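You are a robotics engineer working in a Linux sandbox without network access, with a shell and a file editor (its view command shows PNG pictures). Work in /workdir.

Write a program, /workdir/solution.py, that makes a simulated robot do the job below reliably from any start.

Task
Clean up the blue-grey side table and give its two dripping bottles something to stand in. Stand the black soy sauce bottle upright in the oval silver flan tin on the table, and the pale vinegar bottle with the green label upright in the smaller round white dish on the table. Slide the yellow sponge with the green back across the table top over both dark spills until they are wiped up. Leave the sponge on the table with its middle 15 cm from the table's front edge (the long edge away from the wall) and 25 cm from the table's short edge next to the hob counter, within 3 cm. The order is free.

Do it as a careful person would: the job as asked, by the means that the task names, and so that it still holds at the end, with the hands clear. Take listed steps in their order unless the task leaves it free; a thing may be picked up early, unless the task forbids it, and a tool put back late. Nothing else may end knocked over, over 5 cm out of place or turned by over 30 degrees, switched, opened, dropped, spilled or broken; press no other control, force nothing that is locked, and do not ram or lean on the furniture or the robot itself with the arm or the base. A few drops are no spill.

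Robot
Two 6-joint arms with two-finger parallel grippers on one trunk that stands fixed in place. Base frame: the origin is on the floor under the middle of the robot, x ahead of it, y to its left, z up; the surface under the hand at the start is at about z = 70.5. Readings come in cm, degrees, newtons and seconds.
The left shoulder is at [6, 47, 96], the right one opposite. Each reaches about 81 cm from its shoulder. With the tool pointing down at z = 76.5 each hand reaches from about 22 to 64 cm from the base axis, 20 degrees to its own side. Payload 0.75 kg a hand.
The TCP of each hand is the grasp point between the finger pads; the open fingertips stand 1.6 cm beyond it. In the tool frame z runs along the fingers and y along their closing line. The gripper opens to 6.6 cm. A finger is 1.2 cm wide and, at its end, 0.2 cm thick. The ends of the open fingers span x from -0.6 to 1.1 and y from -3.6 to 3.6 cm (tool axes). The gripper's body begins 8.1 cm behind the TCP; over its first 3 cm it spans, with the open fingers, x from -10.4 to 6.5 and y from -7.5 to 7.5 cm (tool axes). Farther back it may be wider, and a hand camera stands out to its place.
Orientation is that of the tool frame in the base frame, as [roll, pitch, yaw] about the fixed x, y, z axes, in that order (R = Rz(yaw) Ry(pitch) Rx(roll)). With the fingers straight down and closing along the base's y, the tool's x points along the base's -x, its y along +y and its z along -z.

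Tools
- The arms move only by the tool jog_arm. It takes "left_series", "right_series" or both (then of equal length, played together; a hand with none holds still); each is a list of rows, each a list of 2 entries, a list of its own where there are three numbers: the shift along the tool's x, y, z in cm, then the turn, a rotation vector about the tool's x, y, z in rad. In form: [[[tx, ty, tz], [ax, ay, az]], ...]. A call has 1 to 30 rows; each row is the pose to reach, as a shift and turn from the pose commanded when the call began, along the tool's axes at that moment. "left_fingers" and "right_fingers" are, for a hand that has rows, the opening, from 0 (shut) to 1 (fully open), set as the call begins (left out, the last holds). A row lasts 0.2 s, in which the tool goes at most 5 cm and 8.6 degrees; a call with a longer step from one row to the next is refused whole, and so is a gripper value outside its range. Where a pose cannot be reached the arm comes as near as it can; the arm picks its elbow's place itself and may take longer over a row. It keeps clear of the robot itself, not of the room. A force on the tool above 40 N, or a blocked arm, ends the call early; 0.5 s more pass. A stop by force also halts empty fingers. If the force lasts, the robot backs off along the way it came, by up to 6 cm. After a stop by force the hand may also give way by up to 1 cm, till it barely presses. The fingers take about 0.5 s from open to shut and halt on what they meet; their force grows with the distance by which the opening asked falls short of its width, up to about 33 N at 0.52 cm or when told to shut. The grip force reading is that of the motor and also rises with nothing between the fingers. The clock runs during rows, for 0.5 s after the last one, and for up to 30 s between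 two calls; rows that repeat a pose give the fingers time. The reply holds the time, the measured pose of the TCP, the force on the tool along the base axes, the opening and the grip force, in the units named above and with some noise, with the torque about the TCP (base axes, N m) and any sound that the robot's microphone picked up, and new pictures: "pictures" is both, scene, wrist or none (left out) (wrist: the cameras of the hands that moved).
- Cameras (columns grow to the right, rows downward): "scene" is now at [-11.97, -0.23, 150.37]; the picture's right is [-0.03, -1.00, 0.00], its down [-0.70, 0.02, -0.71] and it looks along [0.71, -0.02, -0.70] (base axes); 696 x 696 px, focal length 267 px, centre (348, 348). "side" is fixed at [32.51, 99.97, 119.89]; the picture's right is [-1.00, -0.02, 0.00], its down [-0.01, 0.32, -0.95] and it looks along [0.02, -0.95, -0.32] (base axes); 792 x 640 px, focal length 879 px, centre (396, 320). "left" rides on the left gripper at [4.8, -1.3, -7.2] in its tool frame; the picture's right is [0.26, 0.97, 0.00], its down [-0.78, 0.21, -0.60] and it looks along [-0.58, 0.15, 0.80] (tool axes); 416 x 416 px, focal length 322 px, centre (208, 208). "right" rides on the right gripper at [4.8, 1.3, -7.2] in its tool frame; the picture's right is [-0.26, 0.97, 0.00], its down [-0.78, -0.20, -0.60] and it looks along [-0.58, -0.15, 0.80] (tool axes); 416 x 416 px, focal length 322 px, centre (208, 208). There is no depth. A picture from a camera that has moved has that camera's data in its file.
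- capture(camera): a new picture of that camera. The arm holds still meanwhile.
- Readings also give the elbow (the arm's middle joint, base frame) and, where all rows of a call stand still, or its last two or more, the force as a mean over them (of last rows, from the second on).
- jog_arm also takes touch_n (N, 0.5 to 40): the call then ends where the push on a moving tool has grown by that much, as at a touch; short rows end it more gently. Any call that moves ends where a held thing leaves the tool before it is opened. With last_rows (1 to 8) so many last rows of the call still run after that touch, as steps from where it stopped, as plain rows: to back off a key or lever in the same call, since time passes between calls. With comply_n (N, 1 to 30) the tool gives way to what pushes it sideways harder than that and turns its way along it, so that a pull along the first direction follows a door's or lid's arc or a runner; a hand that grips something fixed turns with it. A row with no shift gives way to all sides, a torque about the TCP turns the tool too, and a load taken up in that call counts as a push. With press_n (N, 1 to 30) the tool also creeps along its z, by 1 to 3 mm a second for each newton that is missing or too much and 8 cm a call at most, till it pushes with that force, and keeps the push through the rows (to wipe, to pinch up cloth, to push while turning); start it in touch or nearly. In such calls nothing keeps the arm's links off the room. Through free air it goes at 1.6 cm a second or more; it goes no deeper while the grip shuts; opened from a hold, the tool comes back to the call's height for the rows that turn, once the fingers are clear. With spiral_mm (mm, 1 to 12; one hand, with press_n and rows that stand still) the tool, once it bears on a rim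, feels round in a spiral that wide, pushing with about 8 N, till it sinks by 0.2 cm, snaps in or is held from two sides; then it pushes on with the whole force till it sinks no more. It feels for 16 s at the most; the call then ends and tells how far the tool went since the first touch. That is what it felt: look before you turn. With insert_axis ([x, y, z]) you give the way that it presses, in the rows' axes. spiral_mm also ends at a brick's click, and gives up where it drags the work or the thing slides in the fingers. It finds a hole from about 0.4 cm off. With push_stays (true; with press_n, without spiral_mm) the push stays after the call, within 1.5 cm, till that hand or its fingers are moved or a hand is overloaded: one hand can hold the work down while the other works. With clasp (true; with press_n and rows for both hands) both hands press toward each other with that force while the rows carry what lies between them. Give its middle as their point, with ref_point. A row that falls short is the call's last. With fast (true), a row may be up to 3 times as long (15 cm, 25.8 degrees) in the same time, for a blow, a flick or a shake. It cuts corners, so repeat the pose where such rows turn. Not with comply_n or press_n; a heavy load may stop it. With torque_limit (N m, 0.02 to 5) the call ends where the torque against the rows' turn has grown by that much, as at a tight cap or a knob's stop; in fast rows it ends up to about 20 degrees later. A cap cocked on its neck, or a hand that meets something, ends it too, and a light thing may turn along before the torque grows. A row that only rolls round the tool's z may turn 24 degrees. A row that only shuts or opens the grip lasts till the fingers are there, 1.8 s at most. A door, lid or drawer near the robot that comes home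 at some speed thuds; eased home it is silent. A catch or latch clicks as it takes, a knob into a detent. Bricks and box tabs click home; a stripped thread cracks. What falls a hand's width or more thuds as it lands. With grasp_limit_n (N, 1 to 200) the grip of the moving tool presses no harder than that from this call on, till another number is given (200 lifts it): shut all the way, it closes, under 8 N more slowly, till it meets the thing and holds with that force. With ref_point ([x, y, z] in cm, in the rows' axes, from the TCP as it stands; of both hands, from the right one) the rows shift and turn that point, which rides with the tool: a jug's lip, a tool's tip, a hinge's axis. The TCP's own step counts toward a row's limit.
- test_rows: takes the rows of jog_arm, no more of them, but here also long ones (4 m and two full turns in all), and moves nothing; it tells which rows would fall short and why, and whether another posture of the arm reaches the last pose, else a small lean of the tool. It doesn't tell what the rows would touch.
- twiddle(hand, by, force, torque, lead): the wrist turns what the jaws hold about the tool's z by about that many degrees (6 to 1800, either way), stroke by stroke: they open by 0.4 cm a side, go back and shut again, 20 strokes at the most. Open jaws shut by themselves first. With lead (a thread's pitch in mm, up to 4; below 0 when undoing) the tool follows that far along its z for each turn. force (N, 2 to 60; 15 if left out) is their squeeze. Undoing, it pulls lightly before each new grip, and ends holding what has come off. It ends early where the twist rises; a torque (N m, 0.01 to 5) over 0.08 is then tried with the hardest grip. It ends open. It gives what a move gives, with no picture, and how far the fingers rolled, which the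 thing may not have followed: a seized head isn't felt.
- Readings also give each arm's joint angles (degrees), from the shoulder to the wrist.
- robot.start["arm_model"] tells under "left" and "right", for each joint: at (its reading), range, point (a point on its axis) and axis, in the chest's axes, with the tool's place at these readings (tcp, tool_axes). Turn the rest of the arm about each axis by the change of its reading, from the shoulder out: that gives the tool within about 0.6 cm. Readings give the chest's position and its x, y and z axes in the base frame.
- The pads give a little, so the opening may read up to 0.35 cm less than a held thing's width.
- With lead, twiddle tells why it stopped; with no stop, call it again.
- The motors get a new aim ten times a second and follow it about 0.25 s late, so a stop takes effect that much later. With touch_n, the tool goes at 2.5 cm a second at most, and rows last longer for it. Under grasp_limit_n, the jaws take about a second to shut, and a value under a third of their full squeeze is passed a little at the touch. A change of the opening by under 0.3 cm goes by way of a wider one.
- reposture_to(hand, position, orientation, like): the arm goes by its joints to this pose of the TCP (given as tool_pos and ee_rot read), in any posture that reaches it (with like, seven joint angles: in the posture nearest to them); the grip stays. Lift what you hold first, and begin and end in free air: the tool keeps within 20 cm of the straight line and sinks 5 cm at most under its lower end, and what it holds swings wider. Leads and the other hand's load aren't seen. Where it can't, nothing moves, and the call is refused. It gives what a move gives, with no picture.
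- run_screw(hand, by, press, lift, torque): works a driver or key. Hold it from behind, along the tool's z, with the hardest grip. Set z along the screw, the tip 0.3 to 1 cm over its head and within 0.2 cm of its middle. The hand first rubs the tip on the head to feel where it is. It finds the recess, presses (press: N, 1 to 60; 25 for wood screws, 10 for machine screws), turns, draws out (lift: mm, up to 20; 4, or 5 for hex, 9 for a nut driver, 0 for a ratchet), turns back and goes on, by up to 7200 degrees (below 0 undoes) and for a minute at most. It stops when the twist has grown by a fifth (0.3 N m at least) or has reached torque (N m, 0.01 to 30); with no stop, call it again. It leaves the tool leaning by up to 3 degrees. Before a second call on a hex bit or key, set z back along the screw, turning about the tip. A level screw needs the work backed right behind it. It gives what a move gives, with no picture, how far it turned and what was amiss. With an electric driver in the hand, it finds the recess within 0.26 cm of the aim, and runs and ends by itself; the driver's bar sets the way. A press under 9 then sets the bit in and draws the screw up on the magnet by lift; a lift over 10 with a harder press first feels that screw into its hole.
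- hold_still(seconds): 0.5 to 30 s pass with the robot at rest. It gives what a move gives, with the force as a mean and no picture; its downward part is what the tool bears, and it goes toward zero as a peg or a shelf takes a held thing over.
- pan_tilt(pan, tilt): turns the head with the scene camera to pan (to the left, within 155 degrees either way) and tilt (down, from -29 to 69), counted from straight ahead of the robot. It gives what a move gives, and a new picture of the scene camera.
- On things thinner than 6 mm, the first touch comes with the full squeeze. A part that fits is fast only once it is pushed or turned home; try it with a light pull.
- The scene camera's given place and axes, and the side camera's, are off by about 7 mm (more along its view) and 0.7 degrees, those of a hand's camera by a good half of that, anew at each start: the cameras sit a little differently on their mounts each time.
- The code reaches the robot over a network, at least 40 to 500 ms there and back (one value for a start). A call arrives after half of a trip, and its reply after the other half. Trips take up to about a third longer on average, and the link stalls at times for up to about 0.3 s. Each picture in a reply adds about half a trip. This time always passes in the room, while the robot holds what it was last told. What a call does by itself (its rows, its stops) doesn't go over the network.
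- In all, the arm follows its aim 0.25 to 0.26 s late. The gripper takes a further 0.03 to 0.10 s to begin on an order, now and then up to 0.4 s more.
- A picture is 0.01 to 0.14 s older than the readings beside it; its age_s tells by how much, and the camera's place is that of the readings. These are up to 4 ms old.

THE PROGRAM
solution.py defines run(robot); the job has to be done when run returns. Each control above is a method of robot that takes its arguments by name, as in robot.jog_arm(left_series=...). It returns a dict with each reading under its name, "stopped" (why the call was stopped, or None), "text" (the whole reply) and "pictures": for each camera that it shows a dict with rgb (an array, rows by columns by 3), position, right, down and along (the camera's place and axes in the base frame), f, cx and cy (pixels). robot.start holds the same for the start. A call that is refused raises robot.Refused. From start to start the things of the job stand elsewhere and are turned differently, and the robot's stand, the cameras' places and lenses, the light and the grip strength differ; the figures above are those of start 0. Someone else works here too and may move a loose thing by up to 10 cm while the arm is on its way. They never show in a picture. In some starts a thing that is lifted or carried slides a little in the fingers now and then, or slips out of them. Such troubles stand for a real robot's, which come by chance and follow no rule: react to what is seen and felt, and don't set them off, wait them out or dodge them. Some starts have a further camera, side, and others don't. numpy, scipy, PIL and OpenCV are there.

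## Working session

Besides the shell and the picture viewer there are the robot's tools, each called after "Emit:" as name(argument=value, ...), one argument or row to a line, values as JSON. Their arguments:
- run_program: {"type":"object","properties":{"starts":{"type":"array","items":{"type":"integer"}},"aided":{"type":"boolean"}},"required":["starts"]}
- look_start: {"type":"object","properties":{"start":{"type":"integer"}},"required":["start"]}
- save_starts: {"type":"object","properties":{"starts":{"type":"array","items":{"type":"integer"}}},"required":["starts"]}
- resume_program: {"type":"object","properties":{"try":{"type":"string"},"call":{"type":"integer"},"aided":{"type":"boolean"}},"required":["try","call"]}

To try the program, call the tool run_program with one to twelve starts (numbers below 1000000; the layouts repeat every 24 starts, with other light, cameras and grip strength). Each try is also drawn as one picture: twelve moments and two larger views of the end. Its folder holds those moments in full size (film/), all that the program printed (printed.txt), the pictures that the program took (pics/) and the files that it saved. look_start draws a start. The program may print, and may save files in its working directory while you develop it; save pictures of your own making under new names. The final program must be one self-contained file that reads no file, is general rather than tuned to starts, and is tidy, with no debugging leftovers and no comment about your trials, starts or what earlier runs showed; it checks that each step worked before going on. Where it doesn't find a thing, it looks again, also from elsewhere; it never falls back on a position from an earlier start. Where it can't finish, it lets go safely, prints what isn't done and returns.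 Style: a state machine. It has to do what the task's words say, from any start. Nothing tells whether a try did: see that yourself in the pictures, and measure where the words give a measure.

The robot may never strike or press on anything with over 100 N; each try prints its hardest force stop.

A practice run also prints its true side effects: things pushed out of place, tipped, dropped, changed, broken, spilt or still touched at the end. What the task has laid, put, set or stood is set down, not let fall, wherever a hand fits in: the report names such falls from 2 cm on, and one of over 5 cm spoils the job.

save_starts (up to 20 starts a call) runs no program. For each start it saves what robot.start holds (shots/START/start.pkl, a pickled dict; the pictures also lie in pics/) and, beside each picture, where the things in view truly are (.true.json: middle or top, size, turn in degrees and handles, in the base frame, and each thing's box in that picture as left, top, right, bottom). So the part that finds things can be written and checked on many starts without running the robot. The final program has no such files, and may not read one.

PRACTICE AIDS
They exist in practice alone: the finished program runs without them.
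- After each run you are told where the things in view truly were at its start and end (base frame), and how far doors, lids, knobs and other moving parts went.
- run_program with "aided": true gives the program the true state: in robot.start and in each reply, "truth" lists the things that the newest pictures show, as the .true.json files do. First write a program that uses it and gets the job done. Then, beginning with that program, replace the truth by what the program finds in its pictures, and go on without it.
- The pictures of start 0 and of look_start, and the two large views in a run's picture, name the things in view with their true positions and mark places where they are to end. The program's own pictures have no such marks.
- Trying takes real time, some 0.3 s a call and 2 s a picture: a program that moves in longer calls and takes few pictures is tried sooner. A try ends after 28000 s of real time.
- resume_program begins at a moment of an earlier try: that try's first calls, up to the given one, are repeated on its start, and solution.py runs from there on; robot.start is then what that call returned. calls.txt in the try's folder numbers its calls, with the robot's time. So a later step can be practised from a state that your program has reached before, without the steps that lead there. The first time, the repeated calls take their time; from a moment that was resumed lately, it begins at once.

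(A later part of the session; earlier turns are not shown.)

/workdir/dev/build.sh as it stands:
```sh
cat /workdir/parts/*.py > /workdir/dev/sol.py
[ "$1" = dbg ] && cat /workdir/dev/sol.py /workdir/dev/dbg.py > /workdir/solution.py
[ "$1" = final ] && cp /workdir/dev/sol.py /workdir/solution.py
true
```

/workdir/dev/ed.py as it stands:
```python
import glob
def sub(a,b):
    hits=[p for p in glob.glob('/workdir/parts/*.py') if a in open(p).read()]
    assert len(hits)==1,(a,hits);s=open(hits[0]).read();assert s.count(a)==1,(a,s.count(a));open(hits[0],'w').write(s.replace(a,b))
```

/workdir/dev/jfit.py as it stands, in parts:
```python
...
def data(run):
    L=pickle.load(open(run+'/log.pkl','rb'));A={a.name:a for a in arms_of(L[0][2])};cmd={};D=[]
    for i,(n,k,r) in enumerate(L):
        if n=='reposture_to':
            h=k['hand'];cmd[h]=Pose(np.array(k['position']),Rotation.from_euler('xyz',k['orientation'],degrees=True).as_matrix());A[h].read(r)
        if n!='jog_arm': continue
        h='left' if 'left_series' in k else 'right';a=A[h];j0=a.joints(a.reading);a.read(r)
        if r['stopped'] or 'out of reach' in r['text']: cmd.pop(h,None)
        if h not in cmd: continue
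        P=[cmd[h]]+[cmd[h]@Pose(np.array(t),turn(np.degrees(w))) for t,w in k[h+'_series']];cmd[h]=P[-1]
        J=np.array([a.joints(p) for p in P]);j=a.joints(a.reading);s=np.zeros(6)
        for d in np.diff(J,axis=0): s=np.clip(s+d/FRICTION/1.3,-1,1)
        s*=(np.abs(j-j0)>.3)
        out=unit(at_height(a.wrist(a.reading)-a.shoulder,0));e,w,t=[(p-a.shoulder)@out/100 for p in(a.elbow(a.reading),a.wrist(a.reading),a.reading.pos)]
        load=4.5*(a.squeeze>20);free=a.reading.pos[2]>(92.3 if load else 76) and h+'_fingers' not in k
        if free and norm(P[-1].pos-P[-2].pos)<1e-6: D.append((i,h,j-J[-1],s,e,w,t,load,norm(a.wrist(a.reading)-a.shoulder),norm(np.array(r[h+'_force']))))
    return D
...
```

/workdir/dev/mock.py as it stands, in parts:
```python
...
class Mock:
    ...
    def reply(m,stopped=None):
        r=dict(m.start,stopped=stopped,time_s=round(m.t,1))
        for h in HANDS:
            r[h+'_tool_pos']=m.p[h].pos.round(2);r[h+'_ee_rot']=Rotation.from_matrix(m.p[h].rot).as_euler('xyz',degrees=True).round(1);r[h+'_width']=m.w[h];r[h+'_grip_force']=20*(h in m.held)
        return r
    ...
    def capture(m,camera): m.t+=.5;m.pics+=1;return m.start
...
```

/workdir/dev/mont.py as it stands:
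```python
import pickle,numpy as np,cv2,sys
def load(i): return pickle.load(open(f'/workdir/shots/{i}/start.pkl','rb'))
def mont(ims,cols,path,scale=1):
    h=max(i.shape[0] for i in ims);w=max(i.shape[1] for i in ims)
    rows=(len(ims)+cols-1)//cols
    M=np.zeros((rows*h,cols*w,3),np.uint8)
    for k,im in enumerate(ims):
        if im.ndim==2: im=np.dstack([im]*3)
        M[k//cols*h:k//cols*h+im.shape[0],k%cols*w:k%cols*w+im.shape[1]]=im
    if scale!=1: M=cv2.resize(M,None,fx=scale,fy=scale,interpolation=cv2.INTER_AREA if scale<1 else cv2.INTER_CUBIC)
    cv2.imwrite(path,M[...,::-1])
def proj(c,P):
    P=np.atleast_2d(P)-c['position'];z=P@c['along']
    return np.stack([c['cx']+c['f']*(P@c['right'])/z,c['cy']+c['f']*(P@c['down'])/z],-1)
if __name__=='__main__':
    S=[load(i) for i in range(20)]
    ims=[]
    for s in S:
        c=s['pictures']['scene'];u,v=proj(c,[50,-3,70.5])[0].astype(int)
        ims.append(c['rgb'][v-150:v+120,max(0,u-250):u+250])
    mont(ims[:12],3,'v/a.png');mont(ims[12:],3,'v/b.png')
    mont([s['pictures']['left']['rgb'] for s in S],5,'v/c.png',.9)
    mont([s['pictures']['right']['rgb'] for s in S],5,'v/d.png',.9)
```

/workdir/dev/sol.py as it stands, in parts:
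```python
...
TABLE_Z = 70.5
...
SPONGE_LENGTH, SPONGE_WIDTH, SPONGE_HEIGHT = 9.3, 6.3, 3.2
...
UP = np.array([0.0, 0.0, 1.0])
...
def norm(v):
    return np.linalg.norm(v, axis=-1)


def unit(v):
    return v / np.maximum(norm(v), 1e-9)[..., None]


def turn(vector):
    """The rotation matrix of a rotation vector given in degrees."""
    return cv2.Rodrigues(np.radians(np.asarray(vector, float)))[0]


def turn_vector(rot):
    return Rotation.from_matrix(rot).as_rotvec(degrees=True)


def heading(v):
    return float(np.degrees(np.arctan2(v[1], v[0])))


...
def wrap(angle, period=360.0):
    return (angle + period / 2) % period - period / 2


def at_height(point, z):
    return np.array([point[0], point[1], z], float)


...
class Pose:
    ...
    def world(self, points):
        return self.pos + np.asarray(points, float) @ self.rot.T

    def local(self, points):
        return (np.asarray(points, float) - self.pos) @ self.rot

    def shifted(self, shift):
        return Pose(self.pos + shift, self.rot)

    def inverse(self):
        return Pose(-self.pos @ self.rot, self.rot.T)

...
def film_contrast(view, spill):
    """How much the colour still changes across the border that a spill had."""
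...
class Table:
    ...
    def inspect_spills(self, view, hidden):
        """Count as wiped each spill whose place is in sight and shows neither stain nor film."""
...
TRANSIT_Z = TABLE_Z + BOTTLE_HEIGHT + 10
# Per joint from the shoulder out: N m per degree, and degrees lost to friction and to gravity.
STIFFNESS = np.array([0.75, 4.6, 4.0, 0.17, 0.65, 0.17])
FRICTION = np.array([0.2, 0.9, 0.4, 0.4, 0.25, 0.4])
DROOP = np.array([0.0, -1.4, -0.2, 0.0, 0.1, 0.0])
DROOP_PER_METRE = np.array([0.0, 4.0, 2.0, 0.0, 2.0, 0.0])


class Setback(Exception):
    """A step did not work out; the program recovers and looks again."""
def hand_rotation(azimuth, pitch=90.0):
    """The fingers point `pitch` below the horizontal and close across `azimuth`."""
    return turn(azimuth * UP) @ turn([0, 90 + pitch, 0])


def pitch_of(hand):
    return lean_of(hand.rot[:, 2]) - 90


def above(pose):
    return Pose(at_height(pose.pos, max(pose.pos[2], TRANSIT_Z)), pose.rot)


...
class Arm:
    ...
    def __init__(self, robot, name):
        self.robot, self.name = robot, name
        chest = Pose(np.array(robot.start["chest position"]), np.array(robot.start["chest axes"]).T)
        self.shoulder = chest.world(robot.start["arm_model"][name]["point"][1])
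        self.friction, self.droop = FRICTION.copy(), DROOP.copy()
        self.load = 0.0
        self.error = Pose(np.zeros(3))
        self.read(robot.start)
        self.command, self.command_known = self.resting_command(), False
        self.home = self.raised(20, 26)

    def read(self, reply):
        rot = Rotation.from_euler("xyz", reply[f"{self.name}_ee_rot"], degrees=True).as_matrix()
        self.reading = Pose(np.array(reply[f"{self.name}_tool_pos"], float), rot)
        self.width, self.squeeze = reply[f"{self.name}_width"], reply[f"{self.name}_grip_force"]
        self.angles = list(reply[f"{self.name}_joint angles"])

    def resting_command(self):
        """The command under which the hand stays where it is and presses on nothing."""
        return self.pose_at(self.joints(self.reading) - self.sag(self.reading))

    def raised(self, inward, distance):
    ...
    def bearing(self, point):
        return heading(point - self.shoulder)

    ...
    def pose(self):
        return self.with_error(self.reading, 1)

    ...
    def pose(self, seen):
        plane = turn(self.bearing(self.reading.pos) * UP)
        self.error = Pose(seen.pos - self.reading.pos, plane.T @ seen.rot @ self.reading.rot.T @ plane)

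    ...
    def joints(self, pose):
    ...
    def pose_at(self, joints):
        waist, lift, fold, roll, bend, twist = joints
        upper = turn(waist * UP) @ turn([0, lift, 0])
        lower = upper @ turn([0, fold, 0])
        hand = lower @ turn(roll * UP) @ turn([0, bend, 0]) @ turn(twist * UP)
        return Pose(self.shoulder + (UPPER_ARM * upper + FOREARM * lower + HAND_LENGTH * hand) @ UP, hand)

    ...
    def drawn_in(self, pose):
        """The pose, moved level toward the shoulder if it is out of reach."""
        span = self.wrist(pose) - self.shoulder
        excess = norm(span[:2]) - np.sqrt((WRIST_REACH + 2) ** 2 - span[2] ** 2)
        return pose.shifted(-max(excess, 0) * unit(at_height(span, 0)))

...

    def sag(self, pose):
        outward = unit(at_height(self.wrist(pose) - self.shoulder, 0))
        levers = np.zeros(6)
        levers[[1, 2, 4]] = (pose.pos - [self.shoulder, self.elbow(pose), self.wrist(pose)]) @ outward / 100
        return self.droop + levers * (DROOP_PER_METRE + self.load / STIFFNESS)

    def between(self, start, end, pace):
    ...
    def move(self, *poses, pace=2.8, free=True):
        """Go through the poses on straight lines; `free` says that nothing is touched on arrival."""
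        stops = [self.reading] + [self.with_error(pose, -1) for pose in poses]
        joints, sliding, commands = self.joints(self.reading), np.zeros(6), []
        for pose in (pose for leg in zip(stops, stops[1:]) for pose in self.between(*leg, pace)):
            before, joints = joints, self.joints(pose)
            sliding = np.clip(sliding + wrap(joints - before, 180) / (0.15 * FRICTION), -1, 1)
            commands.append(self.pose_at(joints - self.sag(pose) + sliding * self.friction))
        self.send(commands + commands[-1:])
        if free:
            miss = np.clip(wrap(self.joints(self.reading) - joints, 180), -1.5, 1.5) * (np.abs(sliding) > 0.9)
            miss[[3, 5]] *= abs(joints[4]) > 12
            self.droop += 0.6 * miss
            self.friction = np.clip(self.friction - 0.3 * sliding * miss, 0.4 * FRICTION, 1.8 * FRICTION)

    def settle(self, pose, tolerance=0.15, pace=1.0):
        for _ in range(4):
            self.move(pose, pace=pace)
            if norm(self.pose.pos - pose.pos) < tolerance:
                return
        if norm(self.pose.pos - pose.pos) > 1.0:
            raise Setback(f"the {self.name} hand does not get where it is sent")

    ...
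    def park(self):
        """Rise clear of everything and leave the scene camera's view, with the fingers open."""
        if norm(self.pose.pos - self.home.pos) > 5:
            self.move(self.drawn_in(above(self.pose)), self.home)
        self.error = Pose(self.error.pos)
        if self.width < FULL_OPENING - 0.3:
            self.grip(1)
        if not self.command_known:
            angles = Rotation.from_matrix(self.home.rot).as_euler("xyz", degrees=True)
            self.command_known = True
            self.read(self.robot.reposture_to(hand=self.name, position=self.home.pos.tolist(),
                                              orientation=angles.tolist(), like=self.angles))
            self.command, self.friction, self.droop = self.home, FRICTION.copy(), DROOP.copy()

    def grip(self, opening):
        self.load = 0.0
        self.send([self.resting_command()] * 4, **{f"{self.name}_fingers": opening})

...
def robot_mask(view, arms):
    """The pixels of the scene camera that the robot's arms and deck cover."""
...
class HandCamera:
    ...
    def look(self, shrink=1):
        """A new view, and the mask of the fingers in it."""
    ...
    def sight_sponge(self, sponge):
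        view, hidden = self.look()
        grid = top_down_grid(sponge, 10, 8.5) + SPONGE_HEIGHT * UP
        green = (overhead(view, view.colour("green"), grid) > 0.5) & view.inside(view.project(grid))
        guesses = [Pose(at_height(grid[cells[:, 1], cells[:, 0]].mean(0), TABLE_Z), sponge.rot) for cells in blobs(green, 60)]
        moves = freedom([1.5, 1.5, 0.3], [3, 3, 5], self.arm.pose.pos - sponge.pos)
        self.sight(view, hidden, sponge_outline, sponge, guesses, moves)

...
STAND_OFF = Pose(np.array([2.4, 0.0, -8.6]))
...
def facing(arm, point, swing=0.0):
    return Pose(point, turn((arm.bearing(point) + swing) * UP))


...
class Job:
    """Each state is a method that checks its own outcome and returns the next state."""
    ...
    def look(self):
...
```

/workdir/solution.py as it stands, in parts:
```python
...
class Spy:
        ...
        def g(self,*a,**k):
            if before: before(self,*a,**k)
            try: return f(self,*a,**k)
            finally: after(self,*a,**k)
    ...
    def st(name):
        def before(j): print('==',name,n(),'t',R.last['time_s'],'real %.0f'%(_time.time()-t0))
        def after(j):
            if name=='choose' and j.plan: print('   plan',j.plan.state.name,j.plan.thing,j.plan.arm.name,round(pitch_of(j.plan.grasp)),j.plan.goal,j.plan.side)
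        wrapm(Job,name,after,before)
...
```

```bash
cd /workdir/dev; cat > t25.py <<'E'
from common import *
import re
for run in('005_start0','005_start3'):
    L=pickle.load(open(f'/workdir/runs/{run}/log.pkl','rb'))
    for i,(n,k,r) in enumerate(L):
        t=r.get('text','')
        if r.get('stopped') or 'out of reach' in t:
            print(run,i,n,repr(r.get('stopped'))[:200]);print('    ',[l[:420] for l in t.split('\n') if not re.match(r'(left_|right_|chest|head|time_s|truth)',l)][:4])
print(list(L[5][2].keys()));print(list(L[6][2].keys()))
E
python t25.py | cut -c1-700; cat jfit.py
```

```text
005_start0 26 jog_arm 'stopped in row 4 (left hand): the held thing left the tool; the commanded pose is now the measured one'
     ["left joints allow a turn about the tool's z of: [290.0, -60.0]", 'stopped in row 4 (left hand): the held thing left the tool; the commanded pose is now the measured one']
005_start0 45 jog_arm None
     ["left hand out of reach, approached as far as the arm can: row 4 (row 4: the arm can't take that pose from this posture; short by 0.5 cm and 0.0 degrees)", "left joints allow a turn about the tool's z of: [60.0, -160.0]"]
005_start0 46 jog_arm None
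     ['left hand out of reach, approached as far as the arm can: row 1 (row 1: joint 4, 6 at its end (1 is at the shoulder); short by 0.5 cm and 1.0 degrees)', "left joints allow a turn about the tool's z of: [20.0, -160.0]"]
005_start0 47 jog_arm None
     ['left hand out of reach, approached as far as the arm can: row 4 (row 4: joint 4, 6 at its end (1 is at the shoulder); short by 2.6 cm and 1.0 degrees)', "left joints allow a turn about the tool's z of: [0.0, -350.0]"]
005_start0 54 jog_arm None
     ["left hand out of reach, approached as far as the arm can: row 1 (row 1: the arm can't take that pose from this posture; short by 1.9 cm and 2.0 degrees)", "left joints allow a turn about the tool's z of: [60.0, -350.0]"]
005_start0 56 jog_arm None
     ['left hand out of reach, approached as far as the arm can: row 1 (row 1: joint 4, 6 at its end (1 is at the shoulder); short by 1.3 cm and 2.0 degrees)', "left joints allow a turn about the tool's z of: [0.0, -160.0]"]
005_start0 58 jog_arm 'stopped in row 3 (left hand): the force on the tool passed its limit at 100 N (the readings are from after the stop); the commanded pose is now the measured one'
     ['left hand out of reach, approached as far as the arm can: row 3 (row 3: joint 4, 6 at its end (1 is at the shoulder); short by 3.4 cm and 4.0 degrees)', "left joints allow a turn about the tool's z of: [0.0, -160.0]", 'stops so far: 1, the hardest at 100 N', 'stopped in row 3 (left hand): the force on the tool passed its limit at 100 N (the readings are from after the stop); the commanded pose is now the measured one']
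005_start0 59 jog_arm None
     ["left hand out of reach, approached as far as the arm can: row 5 (row 5: the arm can't take that pose from this posture; short by 1.8 cm and 1.0 degrees)", "left joints allow a turn about the tool's z of: [90.0, -290.0]", 'stops so far: 1, the hardest at 100 N']
005_start0 123 jog_arm None
     ["right hand out of reach, approached as far as the arm can: row 7 (row 7: the arm can't take that pose from this posture; short by 0.3 cm and 0.0 degrees)", "right joints allow a turn about the tool's z of: [300.0, -230.0]", 'stops so far: 1, the hardest at 100 N']
005_start3 81 jog_arm 'stopped in row 4 (left hand): the force on the tool passed its limit at 40 N (the readings are from after the stop); the commanded pose is now the measured one'
     ["left joints allow a turn about the tool's z of: [170.0, -170.0]", 'stops so far: 1, the hardest at 40 N', 'stopped in row 4 (left hand): the force on the tool passed its limit at 40 N (the readings are from after the stop); the commanded pose is now the measured one']
005_start3 83 jog_arm 'stopped in row 4 (left hand): the force on the tool passed its limit at 40 N (the readings are from after the stop); the commanded pose is now the measured one'
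     ["left joints allow a turn about the tool's z of: [170.0, -170.0]", 'stops so far: 2, the hardest at 40 N', 'stopped in row 4 (left hand): the force on the tool passed its limit at 40 N (the readings are from after the stop); the commanded pose is now the measured one']
['stopped', 'text', 'taken', 'truth', 'pictures']
['stopped', 'text', 'time_s', 'left_tool_pos', 'left_ee_rot', 'left_force', 'left_torque', 'left_width', 'left_grip_force', 'left_joint angles', 'left_elbow', 'right_tool_pos', 'right_ee_rot', 'right_force', 'right_torque', 'right_width', 'right_grip_force', 'right_joint angles', 'right_elbow', "left joints allow a turn about the tool's z of", 'chest position', 'chest axes', 'head pan, tilt', 'truth', 'pictures']
from common import *
def data(run):
    L=pickle.load(open(run+'/log.pkl','rb'));A={a.name:a for a in arms_of(L[0][2])};cmd={};D=[]
    for i,(n,k,r) in enumerate(L):
        if n=='reposture_to':
            h=k['hand'];cmd[h]=Pose(np.array(k['position']),Rotation.from_euler('xyz',k['orientation'],degrees=True).as_matrix());A[h].read(r)
        if n!='jog_arm': continue
        h='left' if 'left_series' in k else 'right';a=A[h];j0=a.joints(a.reading);a.read(r)
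        if r['stopped'] or 'out of reach' in r['text']: cmd.pop(h,None)
        if h not in cmd: continue
        P=[cmd[h]]+[cmd[h]@Pose(np.array(t),turn(np.degrees(w))) for t,w in k[h+'_series']];cmd[h]=P[-1]
        J=np.array([a.joints(p) for p in P]);j=a.joints(a.reading);s=np.zeros(6)
        for d in np.diff(J,axis=0): s=np.clip(s+d/FRICTION/1.3,-1,1)
        s*=(np.abs(j-j0)>.3)
        out=unit(at_height(a.wrist(a.reading)-a.shoulder,0));e,w,t=[(p-a.shoulder)@out/100 for p in(a.elbow(a.reading),a.wrist(a.reading),a.reading.pos)]
        load=4.5*(a.squeeze>20);free=a.reading.pos[2]>(92.3 if load else 76) and h+'_fingers' not in k
        if free and norm(P[-1].pos-P[-2].pos)<1e-6: D.append((i,h,j-J[-1],s,e,w,t,load,norm(a.wrist(a.reading)-a.shoulder),norm(np.array(r[h+'_force']))))
    return D
if __name__=='__main__':
  for run in sorted(glob.glob('../runs/'+sys.argv[1]+'*')):
    D=data(run);print(run,len(D))
    for q in(0,1,2,4):
        X=[];y=[];I=[]
        for i,h,d,s,e,w,t,load,*_ in D:
            if abs(s[q])<.99: continue
            arm=[0,(e+w+t)/3,(w+t)/2-e,0,t-w][q];lev=[0,t,t-e,0,t-w][q]*load
            X.append([h=='left',h=='right',arm,lev,-s[q],-s[q]*arm,-s[q]*lev]);y.append(d[q]);I.append(i)
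        X=np.array(X,float);y=np.array(y);c=np.linalg.lstsq(X,y,rcond=1e-4)[0];print(q,len(y),c,'rms %.2f'%np.std(y-X@c),[(I[k],round(float((y-X@c)[k]),2)) for k in np.argsort(-abs(y-X@c))[:3]])
        if q==1 and len(sys.argv)>2:
            for k in np.lexsort((X[:,2],X[:,3]>0,X[:,4])): print('     ',I[k],int(X[k,0]),X[k,2:5],round(y[k],2))
```

```bash
cd /workdir/dev; cp -r ../parts ../dev/parts_v1; cat > e1.py <<'E'
from ed import sub
sub('''# Per joint from the shoulder out: N m per degree, and degrees lost to friction and to gravity.
STIFFNESS = np.array([0.75, 4.6, 4.0, 0.17, 0.65, 0.17])
FRICTION = np.array([0.2, 0.9, 0.4, 0.4, 0.25, 0.4])
DROOP = np.array([0.0, -1.4, -0.2, 0.0, 0.1, 0.0])
DROOP_PER_METRE = np.array([0.0, 4.0, 2.0, 0.0, 2.0, 0.0])
''','''# Degrees that each joint, from the shoulder out, loses to gravity and to friction:
# always, per metre that the arm beyond it stands out, and per N m of load.
SAG = np.array([[0.0, 0.45, -0.1, 0.0, 0.0, 0.0], [0.0, 2.6, 1.6, 0.0, 1.0, 0.0], [0.0, 0.37, 0.12, 0.0, 1.0, 0.0]])
FRICTION = np.array([[0.17, 0.35, 0.37, 0.4, 0.2, 0.4], [0.0, 2.0, 0.0, 0.0, 0.0, 0.0], [0.0, 0.1, 0.0, 0.0, 0.0, 0.0]])
''')
sub('''        self.friction, self.droop = FRICTION.copy(), DROOP.copy()
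        self.load = 0.0
''','''        self.extra_sag, self.extra_friction = np.zeros(6), np.zeros(6)
        self.load = 0.0
''')
sub('''        return self.pose_at(self.joints(self.reading) - self.sag(self.reading))
''','''        return self.pose_at(self.joints(self.reading) - self.losses(self.reading)[0])

    def stopped_command(self):
        """The command after a stop: the pose from which the hand has since sunk to its reading."""
        sag, friction = self.losses(self.reading)
        return self.pose_at(self.joints(self.reading) - np.clip(0, sag - friction, sag + friction))
''')
sub('''    def sag(self, pose):
        outward = unit(at_height(self.wrist(pose) - self.shoulder, 0))
        levers = np.zeros(6)
        levers[[1, 2, 4]] = (pose.pos - [self.shoulder, self.elbow(pose), self.wrist(pose)]) @ outward / 100
        return self.droop + levers * (DROOP_PER_METRE + self.load / STIFFNESS)
''','''    def losses(self, pose):
        """By how many degrees each joint sags in a pose, and by how many it trails a motion."""
        outward = unit(at_height(self.wrist(pose) - self.shoulder, 0))
        elbow, wrist, hand = ([self.elbow(pose), self.wrist(pose), pose.pos] - self.shoulder) @ outward / 100
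        causes = np.array([np.ones(6),
                           [0, (elbow + wrist + hand) / 3, (wrist + hand) / 2 - elbow, 0, hand - wrist, 0],
                           np.multiply([0, hand, hand - elbow, 0, hand - wrist, 0], self.load)])
        return np.sum(SAG * causes, 0) + self.extra_sag, np.sum(FRICTION * causes, 0) + self.extra_friction
''')
sub('''            sliding = np.clip(sliding + wrap(joints - before, 180) / (0.15 * FRICTION), -1, 1)
            commands.append(self.pose_at(joints - self.sag(pose) + sliding * self.friction))
''','''            sag, friction = self.losses(pose)
            sliding = np.clip(sliding + wrap(joints - before, 180) / (0.15 * friction), -1, 1)
            commands.append(self.pose_at(joints - sag + sliding * friction))
''')
sub('''            self.droop += 0.6 * miss
            self.friction = np.clip(self.friction - 0.3 * sliding * miss, 0.4 * FRICTION, 1.8 * FRICTION)
''','''            self.extra_sag += 0.5 * miss
            self.extra_friction = np.clip(self.extra_friction - 0.25 * sliding * miss, -0.6 * FRICTION[0], FRICTION[0])
''')
sub('''            self.command, self.friction, self.droop = self.home, FRICTION.copy(), DROOP.copy()
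''','''            self.command, self.extra_sag, self.extra_friction = self.home, np.zeros(6), np.zeros(6)
''')
sub('''                self.command, self.command_known = self.resting_command(), False
                raise Setback(f"the {self.name} arm was stopped: {reply['stopped']}")
''','''                self.command, self.command_known = self.stopped_command(), False
                raise Setback(f"the {self.name} arm was stopped: {reply['stopped']}")
            if "out of reach" in reply["text"]:
                self.command_known = False
                miss = self.command.inverse() @ self.resting_command()
                if norm(miss.pos) > 2 or norm(turn_vector(miss.rot)) > 8:
                    self.command = self.resting_command()
                    raise Setback(f"the {self.name} hand cannot reach where it is sent")
''')
E
python e1.py; sh build.sh
cat > exp4.py <<'E'
import pickle as _pickle
np.set_printoptions(precision=2,suppress=True,linewidth=250)
class Spy:
    def __init__(s,robot):
        s._r=robot;s.start=robot.start;s.Refused=robot.Refused;s.log=[('start',{},robot.start)];s.last=robot.start;s.S=None
    def __getattr__(s,name):
        def call(**k):
            r=getattr(s._r,name)(**k);s.log.append((name,k,r))
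            if 'time_s' in r: s.last=r
            for o in r.get('truth') or []:
                if o['name']=='sponge': s.S=o
            return r
        return call
def tips(arm,point,twist=0):
    for pitch in np.arange(90,24,-0.5):
        p=Pose(point+SPONGE_HEIGHT*UP,hand_rotation(arm.bearing(point)+twist,pitch))@Pose(-np.array([.55+.5*min(1,(90-pitch)/10),0,1.6]))
        if norm(arm.wrist(p)-arm.shoulder)<52: break
    return p
def run(robot):
    R=Spy(robot);J=Job(R)
    try:
        J.look();T=J.table;a=J.arms[0];cam=J.cameras[a]
        def show(tag,p):
            S=R.S;c=np.array(S['corners'])[:,:2] if 'corners' in S else None
            yaw=wrap(heading(max([c[1]-c[0],c[2]-c[1]],key=norm)),180) if c is not None else 999
            tip=a.pose.world([.6,0,1.6]);f=facing(a,tip)
            print(len(R.log)-1,tag,'t',R.last['time_s'],'tip',tip-TABLE_Z*UP,'miss',(a.pose.pos-p.pos)@f.rot,turn_vector(a.pose.rot@p.rot.T)@f.rot,'pitch %.0f'%pitch_of(p),'F',np.array(R.last['left_force'])@f.rot,'| sponge rel',f.local(S['centre'])[:2],'top %.1f'%(S['top_z']-TABLE_Z),'yaw %.0f rel %.0f'%(yaw,wrap(yaw-f.yaw,180)))
            if S['top_z']>75.5: raise Setback('tipped')
        def down(opening,steps):
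            S=T.things['sponge'];g=tips(a,S.pos);so=g@STAND_OFF
            a.move(a.drawn_in(above(so)),so);cam.sight_sponge(S);print('error',a.error.pos,turn_vector(a.error.rot));a.error=Pose(a.error.pos)
            a.grip(opening/6.6);a.settle(g.shifted(1.2*UP),.3);show('over',g)
            for d in steps:
                a.move(g.shifted(-d*UP),pace=.5,free=False);show('press %.1f'%d,g.shifted(-d*UP))
            R.capture(camera='side')
            return S.pos
        def go(tag,*pts,d=1.4,tw=0):
            P=[tips(a,p,tw).shifted(-d*UP) for p in pts];a.move(*P,pace=1.3,free=False);show(tag,P[-1])
        def polar(p): return np.array([norm((p-a.shoulder)[:2]),a.bearing(p)])
        def cart(r,b): return at_height(a.shoulder+r*turn(b*UP)[:,0],TABLE_Z)
        def zig(p,q):
            (r0,b0),(r1,b1)=polar(p),polar(q);n=int(abs(r1-r0)/2.8)
            return [cart(r0+(r1-r0)*s,b0+(b1-b0)*s+(-1)**k*np.degrees(2.5/r0)) for k in range(n) for s in [(k+.5)/n]]+[q]
        p=down(4.0,(0,.5,1.0,1.4));f=facing(a,p)
        go('tan+',f.world([0,4,0]));go('tan-',f.world([0,-2,0]));go('tan0',p)
        for q in zig(p,T.mark): go('zig',q)
        p=T.mark
        for sp in sorted(T.spills,key=lambda s:norm(s.mean(0)-T.mark)):
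            f=facing(a,sp.mean(0));st=[f.world([x,y,0]) for x,y in((2,5),(2,-5),(2,5),(0,-5),(-2,5),(-2,-5),(-2,5),(0,-5))]
            go('to',*zig(p,st[0]));go('wipe',*st[1:4]);R.capture(camera='side');go('wipe',*st[4:]);p=st[-1]
        go('back',*zig(p,T.mark+[2,4,0]));a.move(a.pose.shifted(4*UP),pace=.8);J.look()
        T.inspect_spills(J.view,robot_mask(J.view,J.arms));print('left',len(T.spills),[film_contrast(J.view,s) for s in T.spills+T.wiped])
        p=down(4.0,(1.4,));f=facing(a,p)
        go('twist',p,tw=25);go('twist',p,tw=0)
        go('rad-',f.world([-2,0,0]));go('rad-',f.world([-5,0,0]));go('rad+',f.world([-3,0,0]));go('rad+',f.world([1,0,0]))
        go('rad- deep',f.world([1,0,0]),f.world([-4,0,0]),d=2.4);go('tan deep',f.world([-4,-6,0]),d=2.4)
        go('tan light',f.world([-4,-6,0]),f.world([-4,0,0]),d=.7)
    except Setback as e: print('SETBACK',e);R.capture(camera='side')
    finally: _pickle.dump(R.log,open('log.pkl','wb'))
E
cat sol.py exp4.py > ../solution.py; python -c "import ast;ast.parse(open('/workdir/solution.py').read())"
```

```text
(no output)
```

Emit:
run_program(
  starts=[0,8,14,12],
  aided=true,
)

```text
start 0: the program ran to its end; ended at 123 s after 49 calls; force stops 0; side effects: sponge tipped; sponge is still touched; picture: runs/006_start0/film.png
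truly, at the start (base frame, cm): soy sauce bottle middle [38.0, -19.4, 81.5], turned -164.0 degrees; flan mould middle [56.5, -2.3, 72.3], turned 110.0 degrees; cane vinegar bottle middle [45.9, -30.9, 81.5], turned -67.0 degrees; dipping dish middle [63.0, -18.5, 71.7], turned 88.0 degrees; sponge middle [47.5, 22.4, 72.1]; side table top top [58.0, -5.0, 70.5], turned -180.0 degrees
truly, at the end (base frame, cm): soy sauce bottle middle [38.0, -19.4, 81.5], turned -164.0 degrees; flan mould middle [56.5, -2.3, 72.3], turned 110.0 degrees; cane vinegar bottle middle [45.9, -30.9, 81.5], turned -67.0 degrees; dipping dish middle [63.0, -18.5, 71.7], turned 88.0 degrees; sponge middle [42.9, 29.2, 72.5]; side table top top [58.0, -5.0, 70.5], turned -180.0 degrees; utensil caddy middle [75.0, 30.0, 79.0], turned -180.0 degrees
h 90 F [12.81  4.1  -0.5 ] | sponge rel [-0.13  0.57] top 3.3 yaw 42 rel -87
25 wipe t 57.0 tip [31.82 15.73  2.25] miss [0.33 0.35 0.46] [ 0.2  -0.5   0.95] pitch 90 F [-11.76   4.13   8.5 ] | sponge rel [-0.34  0.65] top 3.3 yaw 42 rel -87
26 to t 63.4 tip [38.63  5.71  2.25] miss [ 0.22 -0.76  0.44] [-0.4  -0.31 -0.18] pitch 87 F [-12.02  -3.12  10.1 ] | sponge rel [-0.45  0.06] top 3.3 yaw 40 rel -88
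27 wipe t 69.3 tip [29.97  2.62  2.55] miss [0.15 0.34 0.76] [ 0.7  -0.8   0.23] pitch 90 F [13.14  2.45 -2.8 ] | sponge rel [-0.18  0.24] top 3.3 yaw 31 rel -88
30 wipe t 78.2 tip [30.31  2.59  2.35] miss [0.35 0.64 0.56] [ 0.2  -0.8   0.93] pitch 90 F [-12.95   4.24   8.9 ] | sponge rel [-0.22  0.45] top 3.3 yaw 31 rel -88
31 back t 84.3 tip [44.12 27.9   2.5 ] miss [ 0.22 -0.51  0.71] [-0.09 -0.7  -0.07] pitch 90 F [12.57 -2.54 -1.1 ] | sponge rel [0.07 0.49] top 3.3 yaw 66 rel -87
left 0 [np.float32(0.034256577), np.float32(0.015348077)]
error [ 0.16 -0.88 -0.24] [-0.18 -0.55 -2.09]
39 over t 104.2 tip [44.22 27.84  4.31] miss [-0.05 -0.1   1.11] [-0.1   0.3  -0.39] pitch 90 F [-11.27   0.84   5.4 ] | sponge rel [0.   0.63] top 3.2 yaw 65 rel -88
40 press 1.4 t 106.5 tip [44.46 28.08  2.18] miss [0.05 0.23 0.38] [ 0.2  -0.2   0.41] pitch 90 F [-10.2   -1.01  12.6 ] | sponge rel [-0.1  0.3] top 3.2 yaw 66 rel -88
42 twist t 109.3 tip [44.66 27.91  2.1 ] miss [0.28 0.19 0.31] [-0.02 -0.67 -0.09] pitch 90 F [-2.06 -0.79  9.3 ] | sponge rel [0.05 0.46] top 3.3 yaw 80 rel -74
43 twist t 111.5 tip [44.65 27.96  2.2 ] miss [0.27 0.21 0.41] [-0.   -0.5   0.51] pitch 90 F [-12.57   0.16   9.5 ] | sponge rel [-0.02  0.37] top 3.3 yaw 74 rel -80
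44 rad- t 113.4 tip [43.25 28.48  2.5 ] miss [0.74 0.05 0.72] [ 0.1  -1.7   0.01] pitch 90 F [15.52  1.35 -0.7 ] | sponge rel [0.35 0.31] top 3.5 yaw 66 rel -88
45 rad- t 115.5 tip [40.61 29.95  2.45] miss [0.72 0.19 0.67] [-0.1  -1.9   0.61] pitch 90 F [14.93 -1.11  0.  ] | sponge rel [0.38 0.35] top 3.7 yaw 66 rel -87
46 rad+ t 117.2 tip [41.73 29.2   2.16] miss [0.1  0.01 0.36] [ 0.   -0.2   0.11] pitch 90 F [-14.67   1.41  11.7 ] | sponge rel [-0.47  0.44] top 3.5 yaw 66 rel -87
47 rad+ t 119.2 tip [45.34 27.46  2.19] miss [0.11 0.07 0.39] [ 0.2  -0.1   0.21] pitch 90 F [-18.2    0.23  11.  ] | sponge rel [-0.54  0.33] top 3.6 yaw 66 rel -88
48 rad- deep t 122.0 tip [41.83 29.28  1.99] miss [1.08 0.13 1.22] [ 0.   -2.7   0.41] pitch 90 F [11.4  -1.17  6.4 ] | sponge rel [1.  0.4] top 5.2 yaw 66 rel -87
SETBACK tipped

start 8: the program ran to its end; ended at 76 s after 32 calls; force stops 0; side effects: sponge is still touched; picture: runs/006_start8/film.png
truly, at the start (base frame, cm): soy sauce bottle middle [31.6, 2.6, 81.5], turned -107.0 degrees; flan mould middle [64.4, 10.5, 72.3], turned 127.0 degrees; cane vinegar bottle middle [45.2, -18.6, 81.5], turned -146.0 degrees; dipping dish middle [47.3, -6.1, 71.7], turned 13.0 degrees; sponge middle [55.7, 26.5, 72.1]; side table top top [58.0, 5.0, 70.5], turned 180.0 degrees; fish sauce bottle middle [65.0, -25.0, 80.0], turned 180.0 degrees
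truly, at the end (base frame, cm): soy sauce bottle middle [31.6, 2.6, 81.5], turned -107.0 degrees; flan mould middle [64.4, 10.5, 72.3], turned 127.0 degrees; cane vinegar bottle middle [45.2, -18.6, 81.5], turned -146.0 degrees; dipping dish middle [47.3, -6.1, 71.7], turned 13.0 degrees; sponge middle [56.3, 3.9, 72.1]; side table top top [58.0, 5.0, 70.5], turned 180.0 degrees; fish sauce bottle middle [65.0, -25.0, 80.0], turned 180.0 degrees; utensil caddy middle [75.0, 40.0, 79.0], turned 180.0 degrees
 2.92] miss [0.07 0.02 0.14] [ 0.   -0.6   0.06] pitch 80 F [-9.89  0.44  4.7 ] | sponge rel [-1.62 -1.68] top 3.2 yaw -32 rel -12
12 press 1.0 t 23.6 tip [57.76 27.39  2.61] miss [ 0.07 -0.09  0.33] [-0.29 -0.3  -0.3 ] pitch 80 F [-16.86   1.31   5.7 ] | sponge rel [-1.57 -1.65] top 3.2 yaw -33 rel -12
13 press 1.4 t 24.9 tip [57.92 27.45  2.38] miss [0.19 0.01 0.5 ] [ 0.1  -0.7  -0.22] pitch 80 F [-11.75   1.13   9.6 ] | sponge rel [-1.74 -1.68] top 3.2 yaw -33 rel -12
15 tan+ t 27.1 tip [58.88 30.45  2.01] miss [-0.01 -0.84  0.12] [-0.88 -0.42  0.21] pitch 79 F [-0.65 -4.29  7.1 ] | sponge rel [-1.71 -2.16] top 3.5 yaw -28 rel -10
16 tan- t 29.1 tip [57.38 26.04  2.39] miss [0.18 0.52 0.51] [ 0.29 -0.4  -0.2 ] pitch 80 F [-15.78   4.25   6.6 ] | sponge rel [-1.55 -1.44] top 3.4 yaw -35 rel -13
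17 tan0 t 30.6 tip [57.62 26.93  2.16] miss [ 0.1  -0.56  0.28] [-0.49 -0.51 -0.03] pitch 80 F [ 8.63 -2.87  6.7 ] | sponge rel [-1.49 -2.01] top 3.3 yaw -34 rel -13
18 zig t 32.5 tip [56.98 30.27  2.19] miss [ 0.19 -0.56  0.37] [-0.2  -0.7  -0.84] pitch 85 F [-9.75 -2.68  3.9 ] | sponge rel [-1.61 -2.08] top 3.4 yaw -31 rel -12
19 zig t 34.3 tip [52.65 28.44  2.46] miss [0.21 0.15 0.67] [ 0.   -1.1   0.38] pitch 90 F [16.19  0.96 -5.5 ] | sponge rel [-1.41 -1.47] top 3.4 yaw -34 rel -12
20 zig t 36.4 tip [51.12 33.87  2.39] miss [ 0.21 -0.41  0.6 ] [-0.5  -0.8  -0.38] pitch 90 F [15.81 -3.52 -3.2 ] | sponge rel [-1.68 -1.81] top 3.3 yaw -29 rel -12
21 zig t 38.2 tip [47.33 32.27  2.35] miss [0.29 0.29 0.56] [ 0.19 -1.2   0.12] pitch 90 F [15.49  1.81 -2.6 ] | sponge rel [-1.52 -1.47] top 3.4 yaw -32 rel -13
22 zig t 40.3 tip [45.31 36.96  2.33] miss [ 0.2  -0.32  0.54] [-0.49 -0.9  -0.24] pitch 90 F [13.28 -3.11 -2.2 ] | sponge rel [-1.71 -1.84] top 3.3 yaw -26 rel -12
23 zig t 42.0 tip [43.59 36.39  2.31] miss [0.29 0.16 0.52] [-0.   -0.9   0.21] pitch 90 F [13.39  0.04 -2.3 ] | sponge rel [-1.55 -1.46] top 3.4 yaw -28 rel -12
24 to t 43.9 tip [40.62 34.7   2.28] miss [0.22 0.14 0.49] [ 0.   -1.1   0.69] pitch 90 F [13.11  2.22 -2.3 ] | sponge rel [-1.45 -1.36] top 3.4 yaw -32 rel -12
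25 wipe t 49.5 tip [34.14 26.81  2.19] miss [0.1  0.19 0.39] [-0.2  -0.6   0.67] pitch 90 F [10.32  2.6  -1.7 ] | sponge rel [-1.11 -1.43] top 3.4 yaw -47 rel -11
28 wipe t 57.9 tip [34.09 27.1   2.1 ] miss [-0.09  0.38  0.3 ] [-0.   -0.2   0.27] pitch 90 F [-10.33   4.2    7.8 ] | sponge rel [-1.23 -1.36] top 3.5 yaw -47 rel -11
SETBACK the left hand cannot reach where it is sent

start 14: the program ran to its end; ended at 132 s after 51 calls; force stops 0; side effects: sponge is still touched; picture: runs/006_start14/film.png
truly, at the start (base frame, cm): soy sauce bottle middle [37.1, -9.1, 81.5], turned 86.0 degrees; flan mould middle [57.7, -3.4, 72.3], turned 48.0 degrees; cane vinegar bottle middle [38.7, -28.9, 81.5], turned 1.0 degrees; dipping dish middle [56.1, -21.4, 71.7], turned 36.0 degrees; sponge middle [50.6, 16.1, 72.1]; side table top top [58.0, -5.0, 70.5], turned 180.0 degrees
truly, at the end (base frame, cm): soy sauce bottle middle [37.0, -9.1, 81.5], turned 87.0 degrees; flan mould middle [57.7, -3.4, 72.3], turned 48.0 degrees; cane vinegar bottle middle [38.7, -28.9, 81.5], turned 1.0 degrees; dipping dish middle [56.1, -21.4, 71.7], turned 36.0 degrees; sponge middle [42.1, 29.2, 72.3]; side table top top [58.0, -5.0, 70.5], turned 180.0 degrees; utensil caddy middle [75.0, 30.0, 79.0], turned 180.0 degrees
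  1.  ] | sponge rel [-1.44 -1.22] top 3.3 yaw 3 rel 51
27 wipe t 63.9 tip [33.66 16.41  2.18] miss [0.16 0.68 0.38] [ 0.29 -0.5   0.12] pitch 90 F [-13.25   5.92  12.1 ] | sponge rel [-1.68 -1.13] top 3.6 yaw 4 rel 52
28 to t 70.4 tip [40.44  6.44  2.02] miss [-0.04 -0.56  0.21] [-0.3  -0.4  -0.38] pitch 85 F [-3.26 -4.45  8.5 ] | sponge rel [-2.11 -1.93] top 4.4 yaw -2 rel 47
29 wipe t 76.4 tip [31.88  2.9   2.45] miss [0.11 0.45 0.66] [-0.   -0.9   0.58] pitch 90 F [-13.18   4.02   8.  ] | sponge rel [-1.33 -1.87] top 3.2 yaw -15 rel 45
32 wipe t 85.7 tip [32.28  3.05  2.23] miss [0.2  0.87 0.43] [ 0.19 -0.6   0.88] pitch 90 F [-11.34   6.55  11.2 ] | sponge rel [-1.51 -1.64] top 3.4 yaw -14 rel 45
33 back t 91.8 tip [45.99 28.39  2.52] miss [ 0.3  -0.34  0.73] [-0.29 -1.5  -0.22] pitch 90 F [14.72 -3.19 -0.7 ] | sponge rel [-1.87 -1.19] top 3.5 yaw 20 rel 45
left 0 [np.float32(0.03510523), np.float32(0.011124492)]
error [ 1.7  -0.4  -0.21] [-0.66  0.31  2.42]
41 over t 112.4 tip [45.26 28.54  4.42] miss [0.07 0.14 1.22] [-0.1  -0.2   0.24] pitch 90 F [-13.17   1.22   5.9 ] | sponge rel [-1.22 -0.84] top 3.2 yaw 22 rel 47
42 press 1.4 t 114.8 tip [45.33 28.28  2.32] miss [ 0.24 -0.07  0.52] [ 0.   -0.4   0.04] pitch 90 F [-10.42   0.25  10.9 ] | sponge rel [-1.3 -0.6] top 3.4 yaw 23 rel 48
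44 twist t 117.8 tip [45.18 28.24  2.11] miss [ 0.12 -0.15  0.32] [-0.06 -0.58 -0.36] pitch 90 F [-4.93 -0.59  9.3 ] | sponge rel [-1.09 -0.46] top 3.4 yaw 36 rel 62
45 twist t 120.2 tip [45.34 28.3   2.28] miss [ 0.24 -0.06  0.48] [ 0.2  -0.4   0.04] pitch 90 F [-12.72   1.37   9.6 ] | sponge rel [-1.17 -0.66] top 3.2 yaw 30 rel 55
46 rad- t 122.1 tip [44.   28.94  2.41] miss [ 0.73 -0.03  0.63] [-0.1  -1.6   0.24] pitch 90 F [11.23 -0.09 -2.5 ] | sponge rel [-0.67 -0.7 ] top 3.9 yaw 22 rel 47
47 rad- t 124.3 tip [41.25 30.08  2.34] miss [ 0.75 -0.19  0.56] [ 0.11 -1.6  -0.16] pitch 90 F [16.02  0.59 -0.6 ] | sponge rel [-0.6  -0.71] top 4.2 yaw 21 rel 47
48 rad+ t 126.1 tip [42.45 29.53  2.17] miss [ 0.11 -0.17  0.37] [-0.2  -0.2   0.14] pitch 90 F [-14.74  -1.18  10.9 ] | sponge rel [-1.38 -0.69] top 3.6 yaw 20 rel 45
49 rad+ t 128.3 tip [46.03 28.17  2.16] miss [-0.07  0.13  0.36] [-0.1  -0.1   0.24] pitch 90 F [-18.19  -1.26  11.2 ] | sponge rel [-1.71 -0.66] top 4.1 yaw 21 rel 46
50 rad- deep t 131.0 tip [42.59 29.62  1.82] miss [ 1.12 -0.04  1.05] [ 0.2  -2.7  -0.05] pitch 90 F [16.52  0.65  5.4 ] | sponge rel [-0.22 -0.68] top 5.3 yaw 24 rel 50
SETBACK tipped

start 12: the program ran to its end; ended at 16 s after 8 calls; force stops 0; side effects: sponge was laid on the spill, not wiped over it; picture: runs/006_start12/film.png
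truly, at the start (base frame, cm): soy sauce bottle middle [36.3, -9.1, 81.5], turned -158.0 degrees; flan mould middle [67.7, -16.1, 72.3], turned 139.0 degrees; cane vinegar bottle middle [45.4, -34.1, 81.5], turned 139.0 degrees; dipping dish middle [58.5, -34.8, 71.7], turned 125.0 degrees; sponge middle [63.1, 10.9, 72.1]; side table top top [63.0, -10.0, 70.5], turned 180.0 degrees
truly, at the end (base frame, cm): soy sauce bottle middle [36.3, -9.1, 81.5], turned -158.0 degrees; flan mould middle [67.7, -16.1, 72.3], turned 139.0 degrees; cane vinegar bottle middle [45.4, -34.1, 81.5], turned 139.0 degrees; dipping dish middle [58.5, -34.8, 71.7], turned 125.0 degrees; sponge middle [63.1, 10.9, 72.1]; side table top top [63.0, -10.0, 70.5], turned 180.0 degrees; utensil caddy middle [80.0, 25.0, 79.0], turned 180.0 degrees
SETBACK the hand's camera does not show the thing where it was
```

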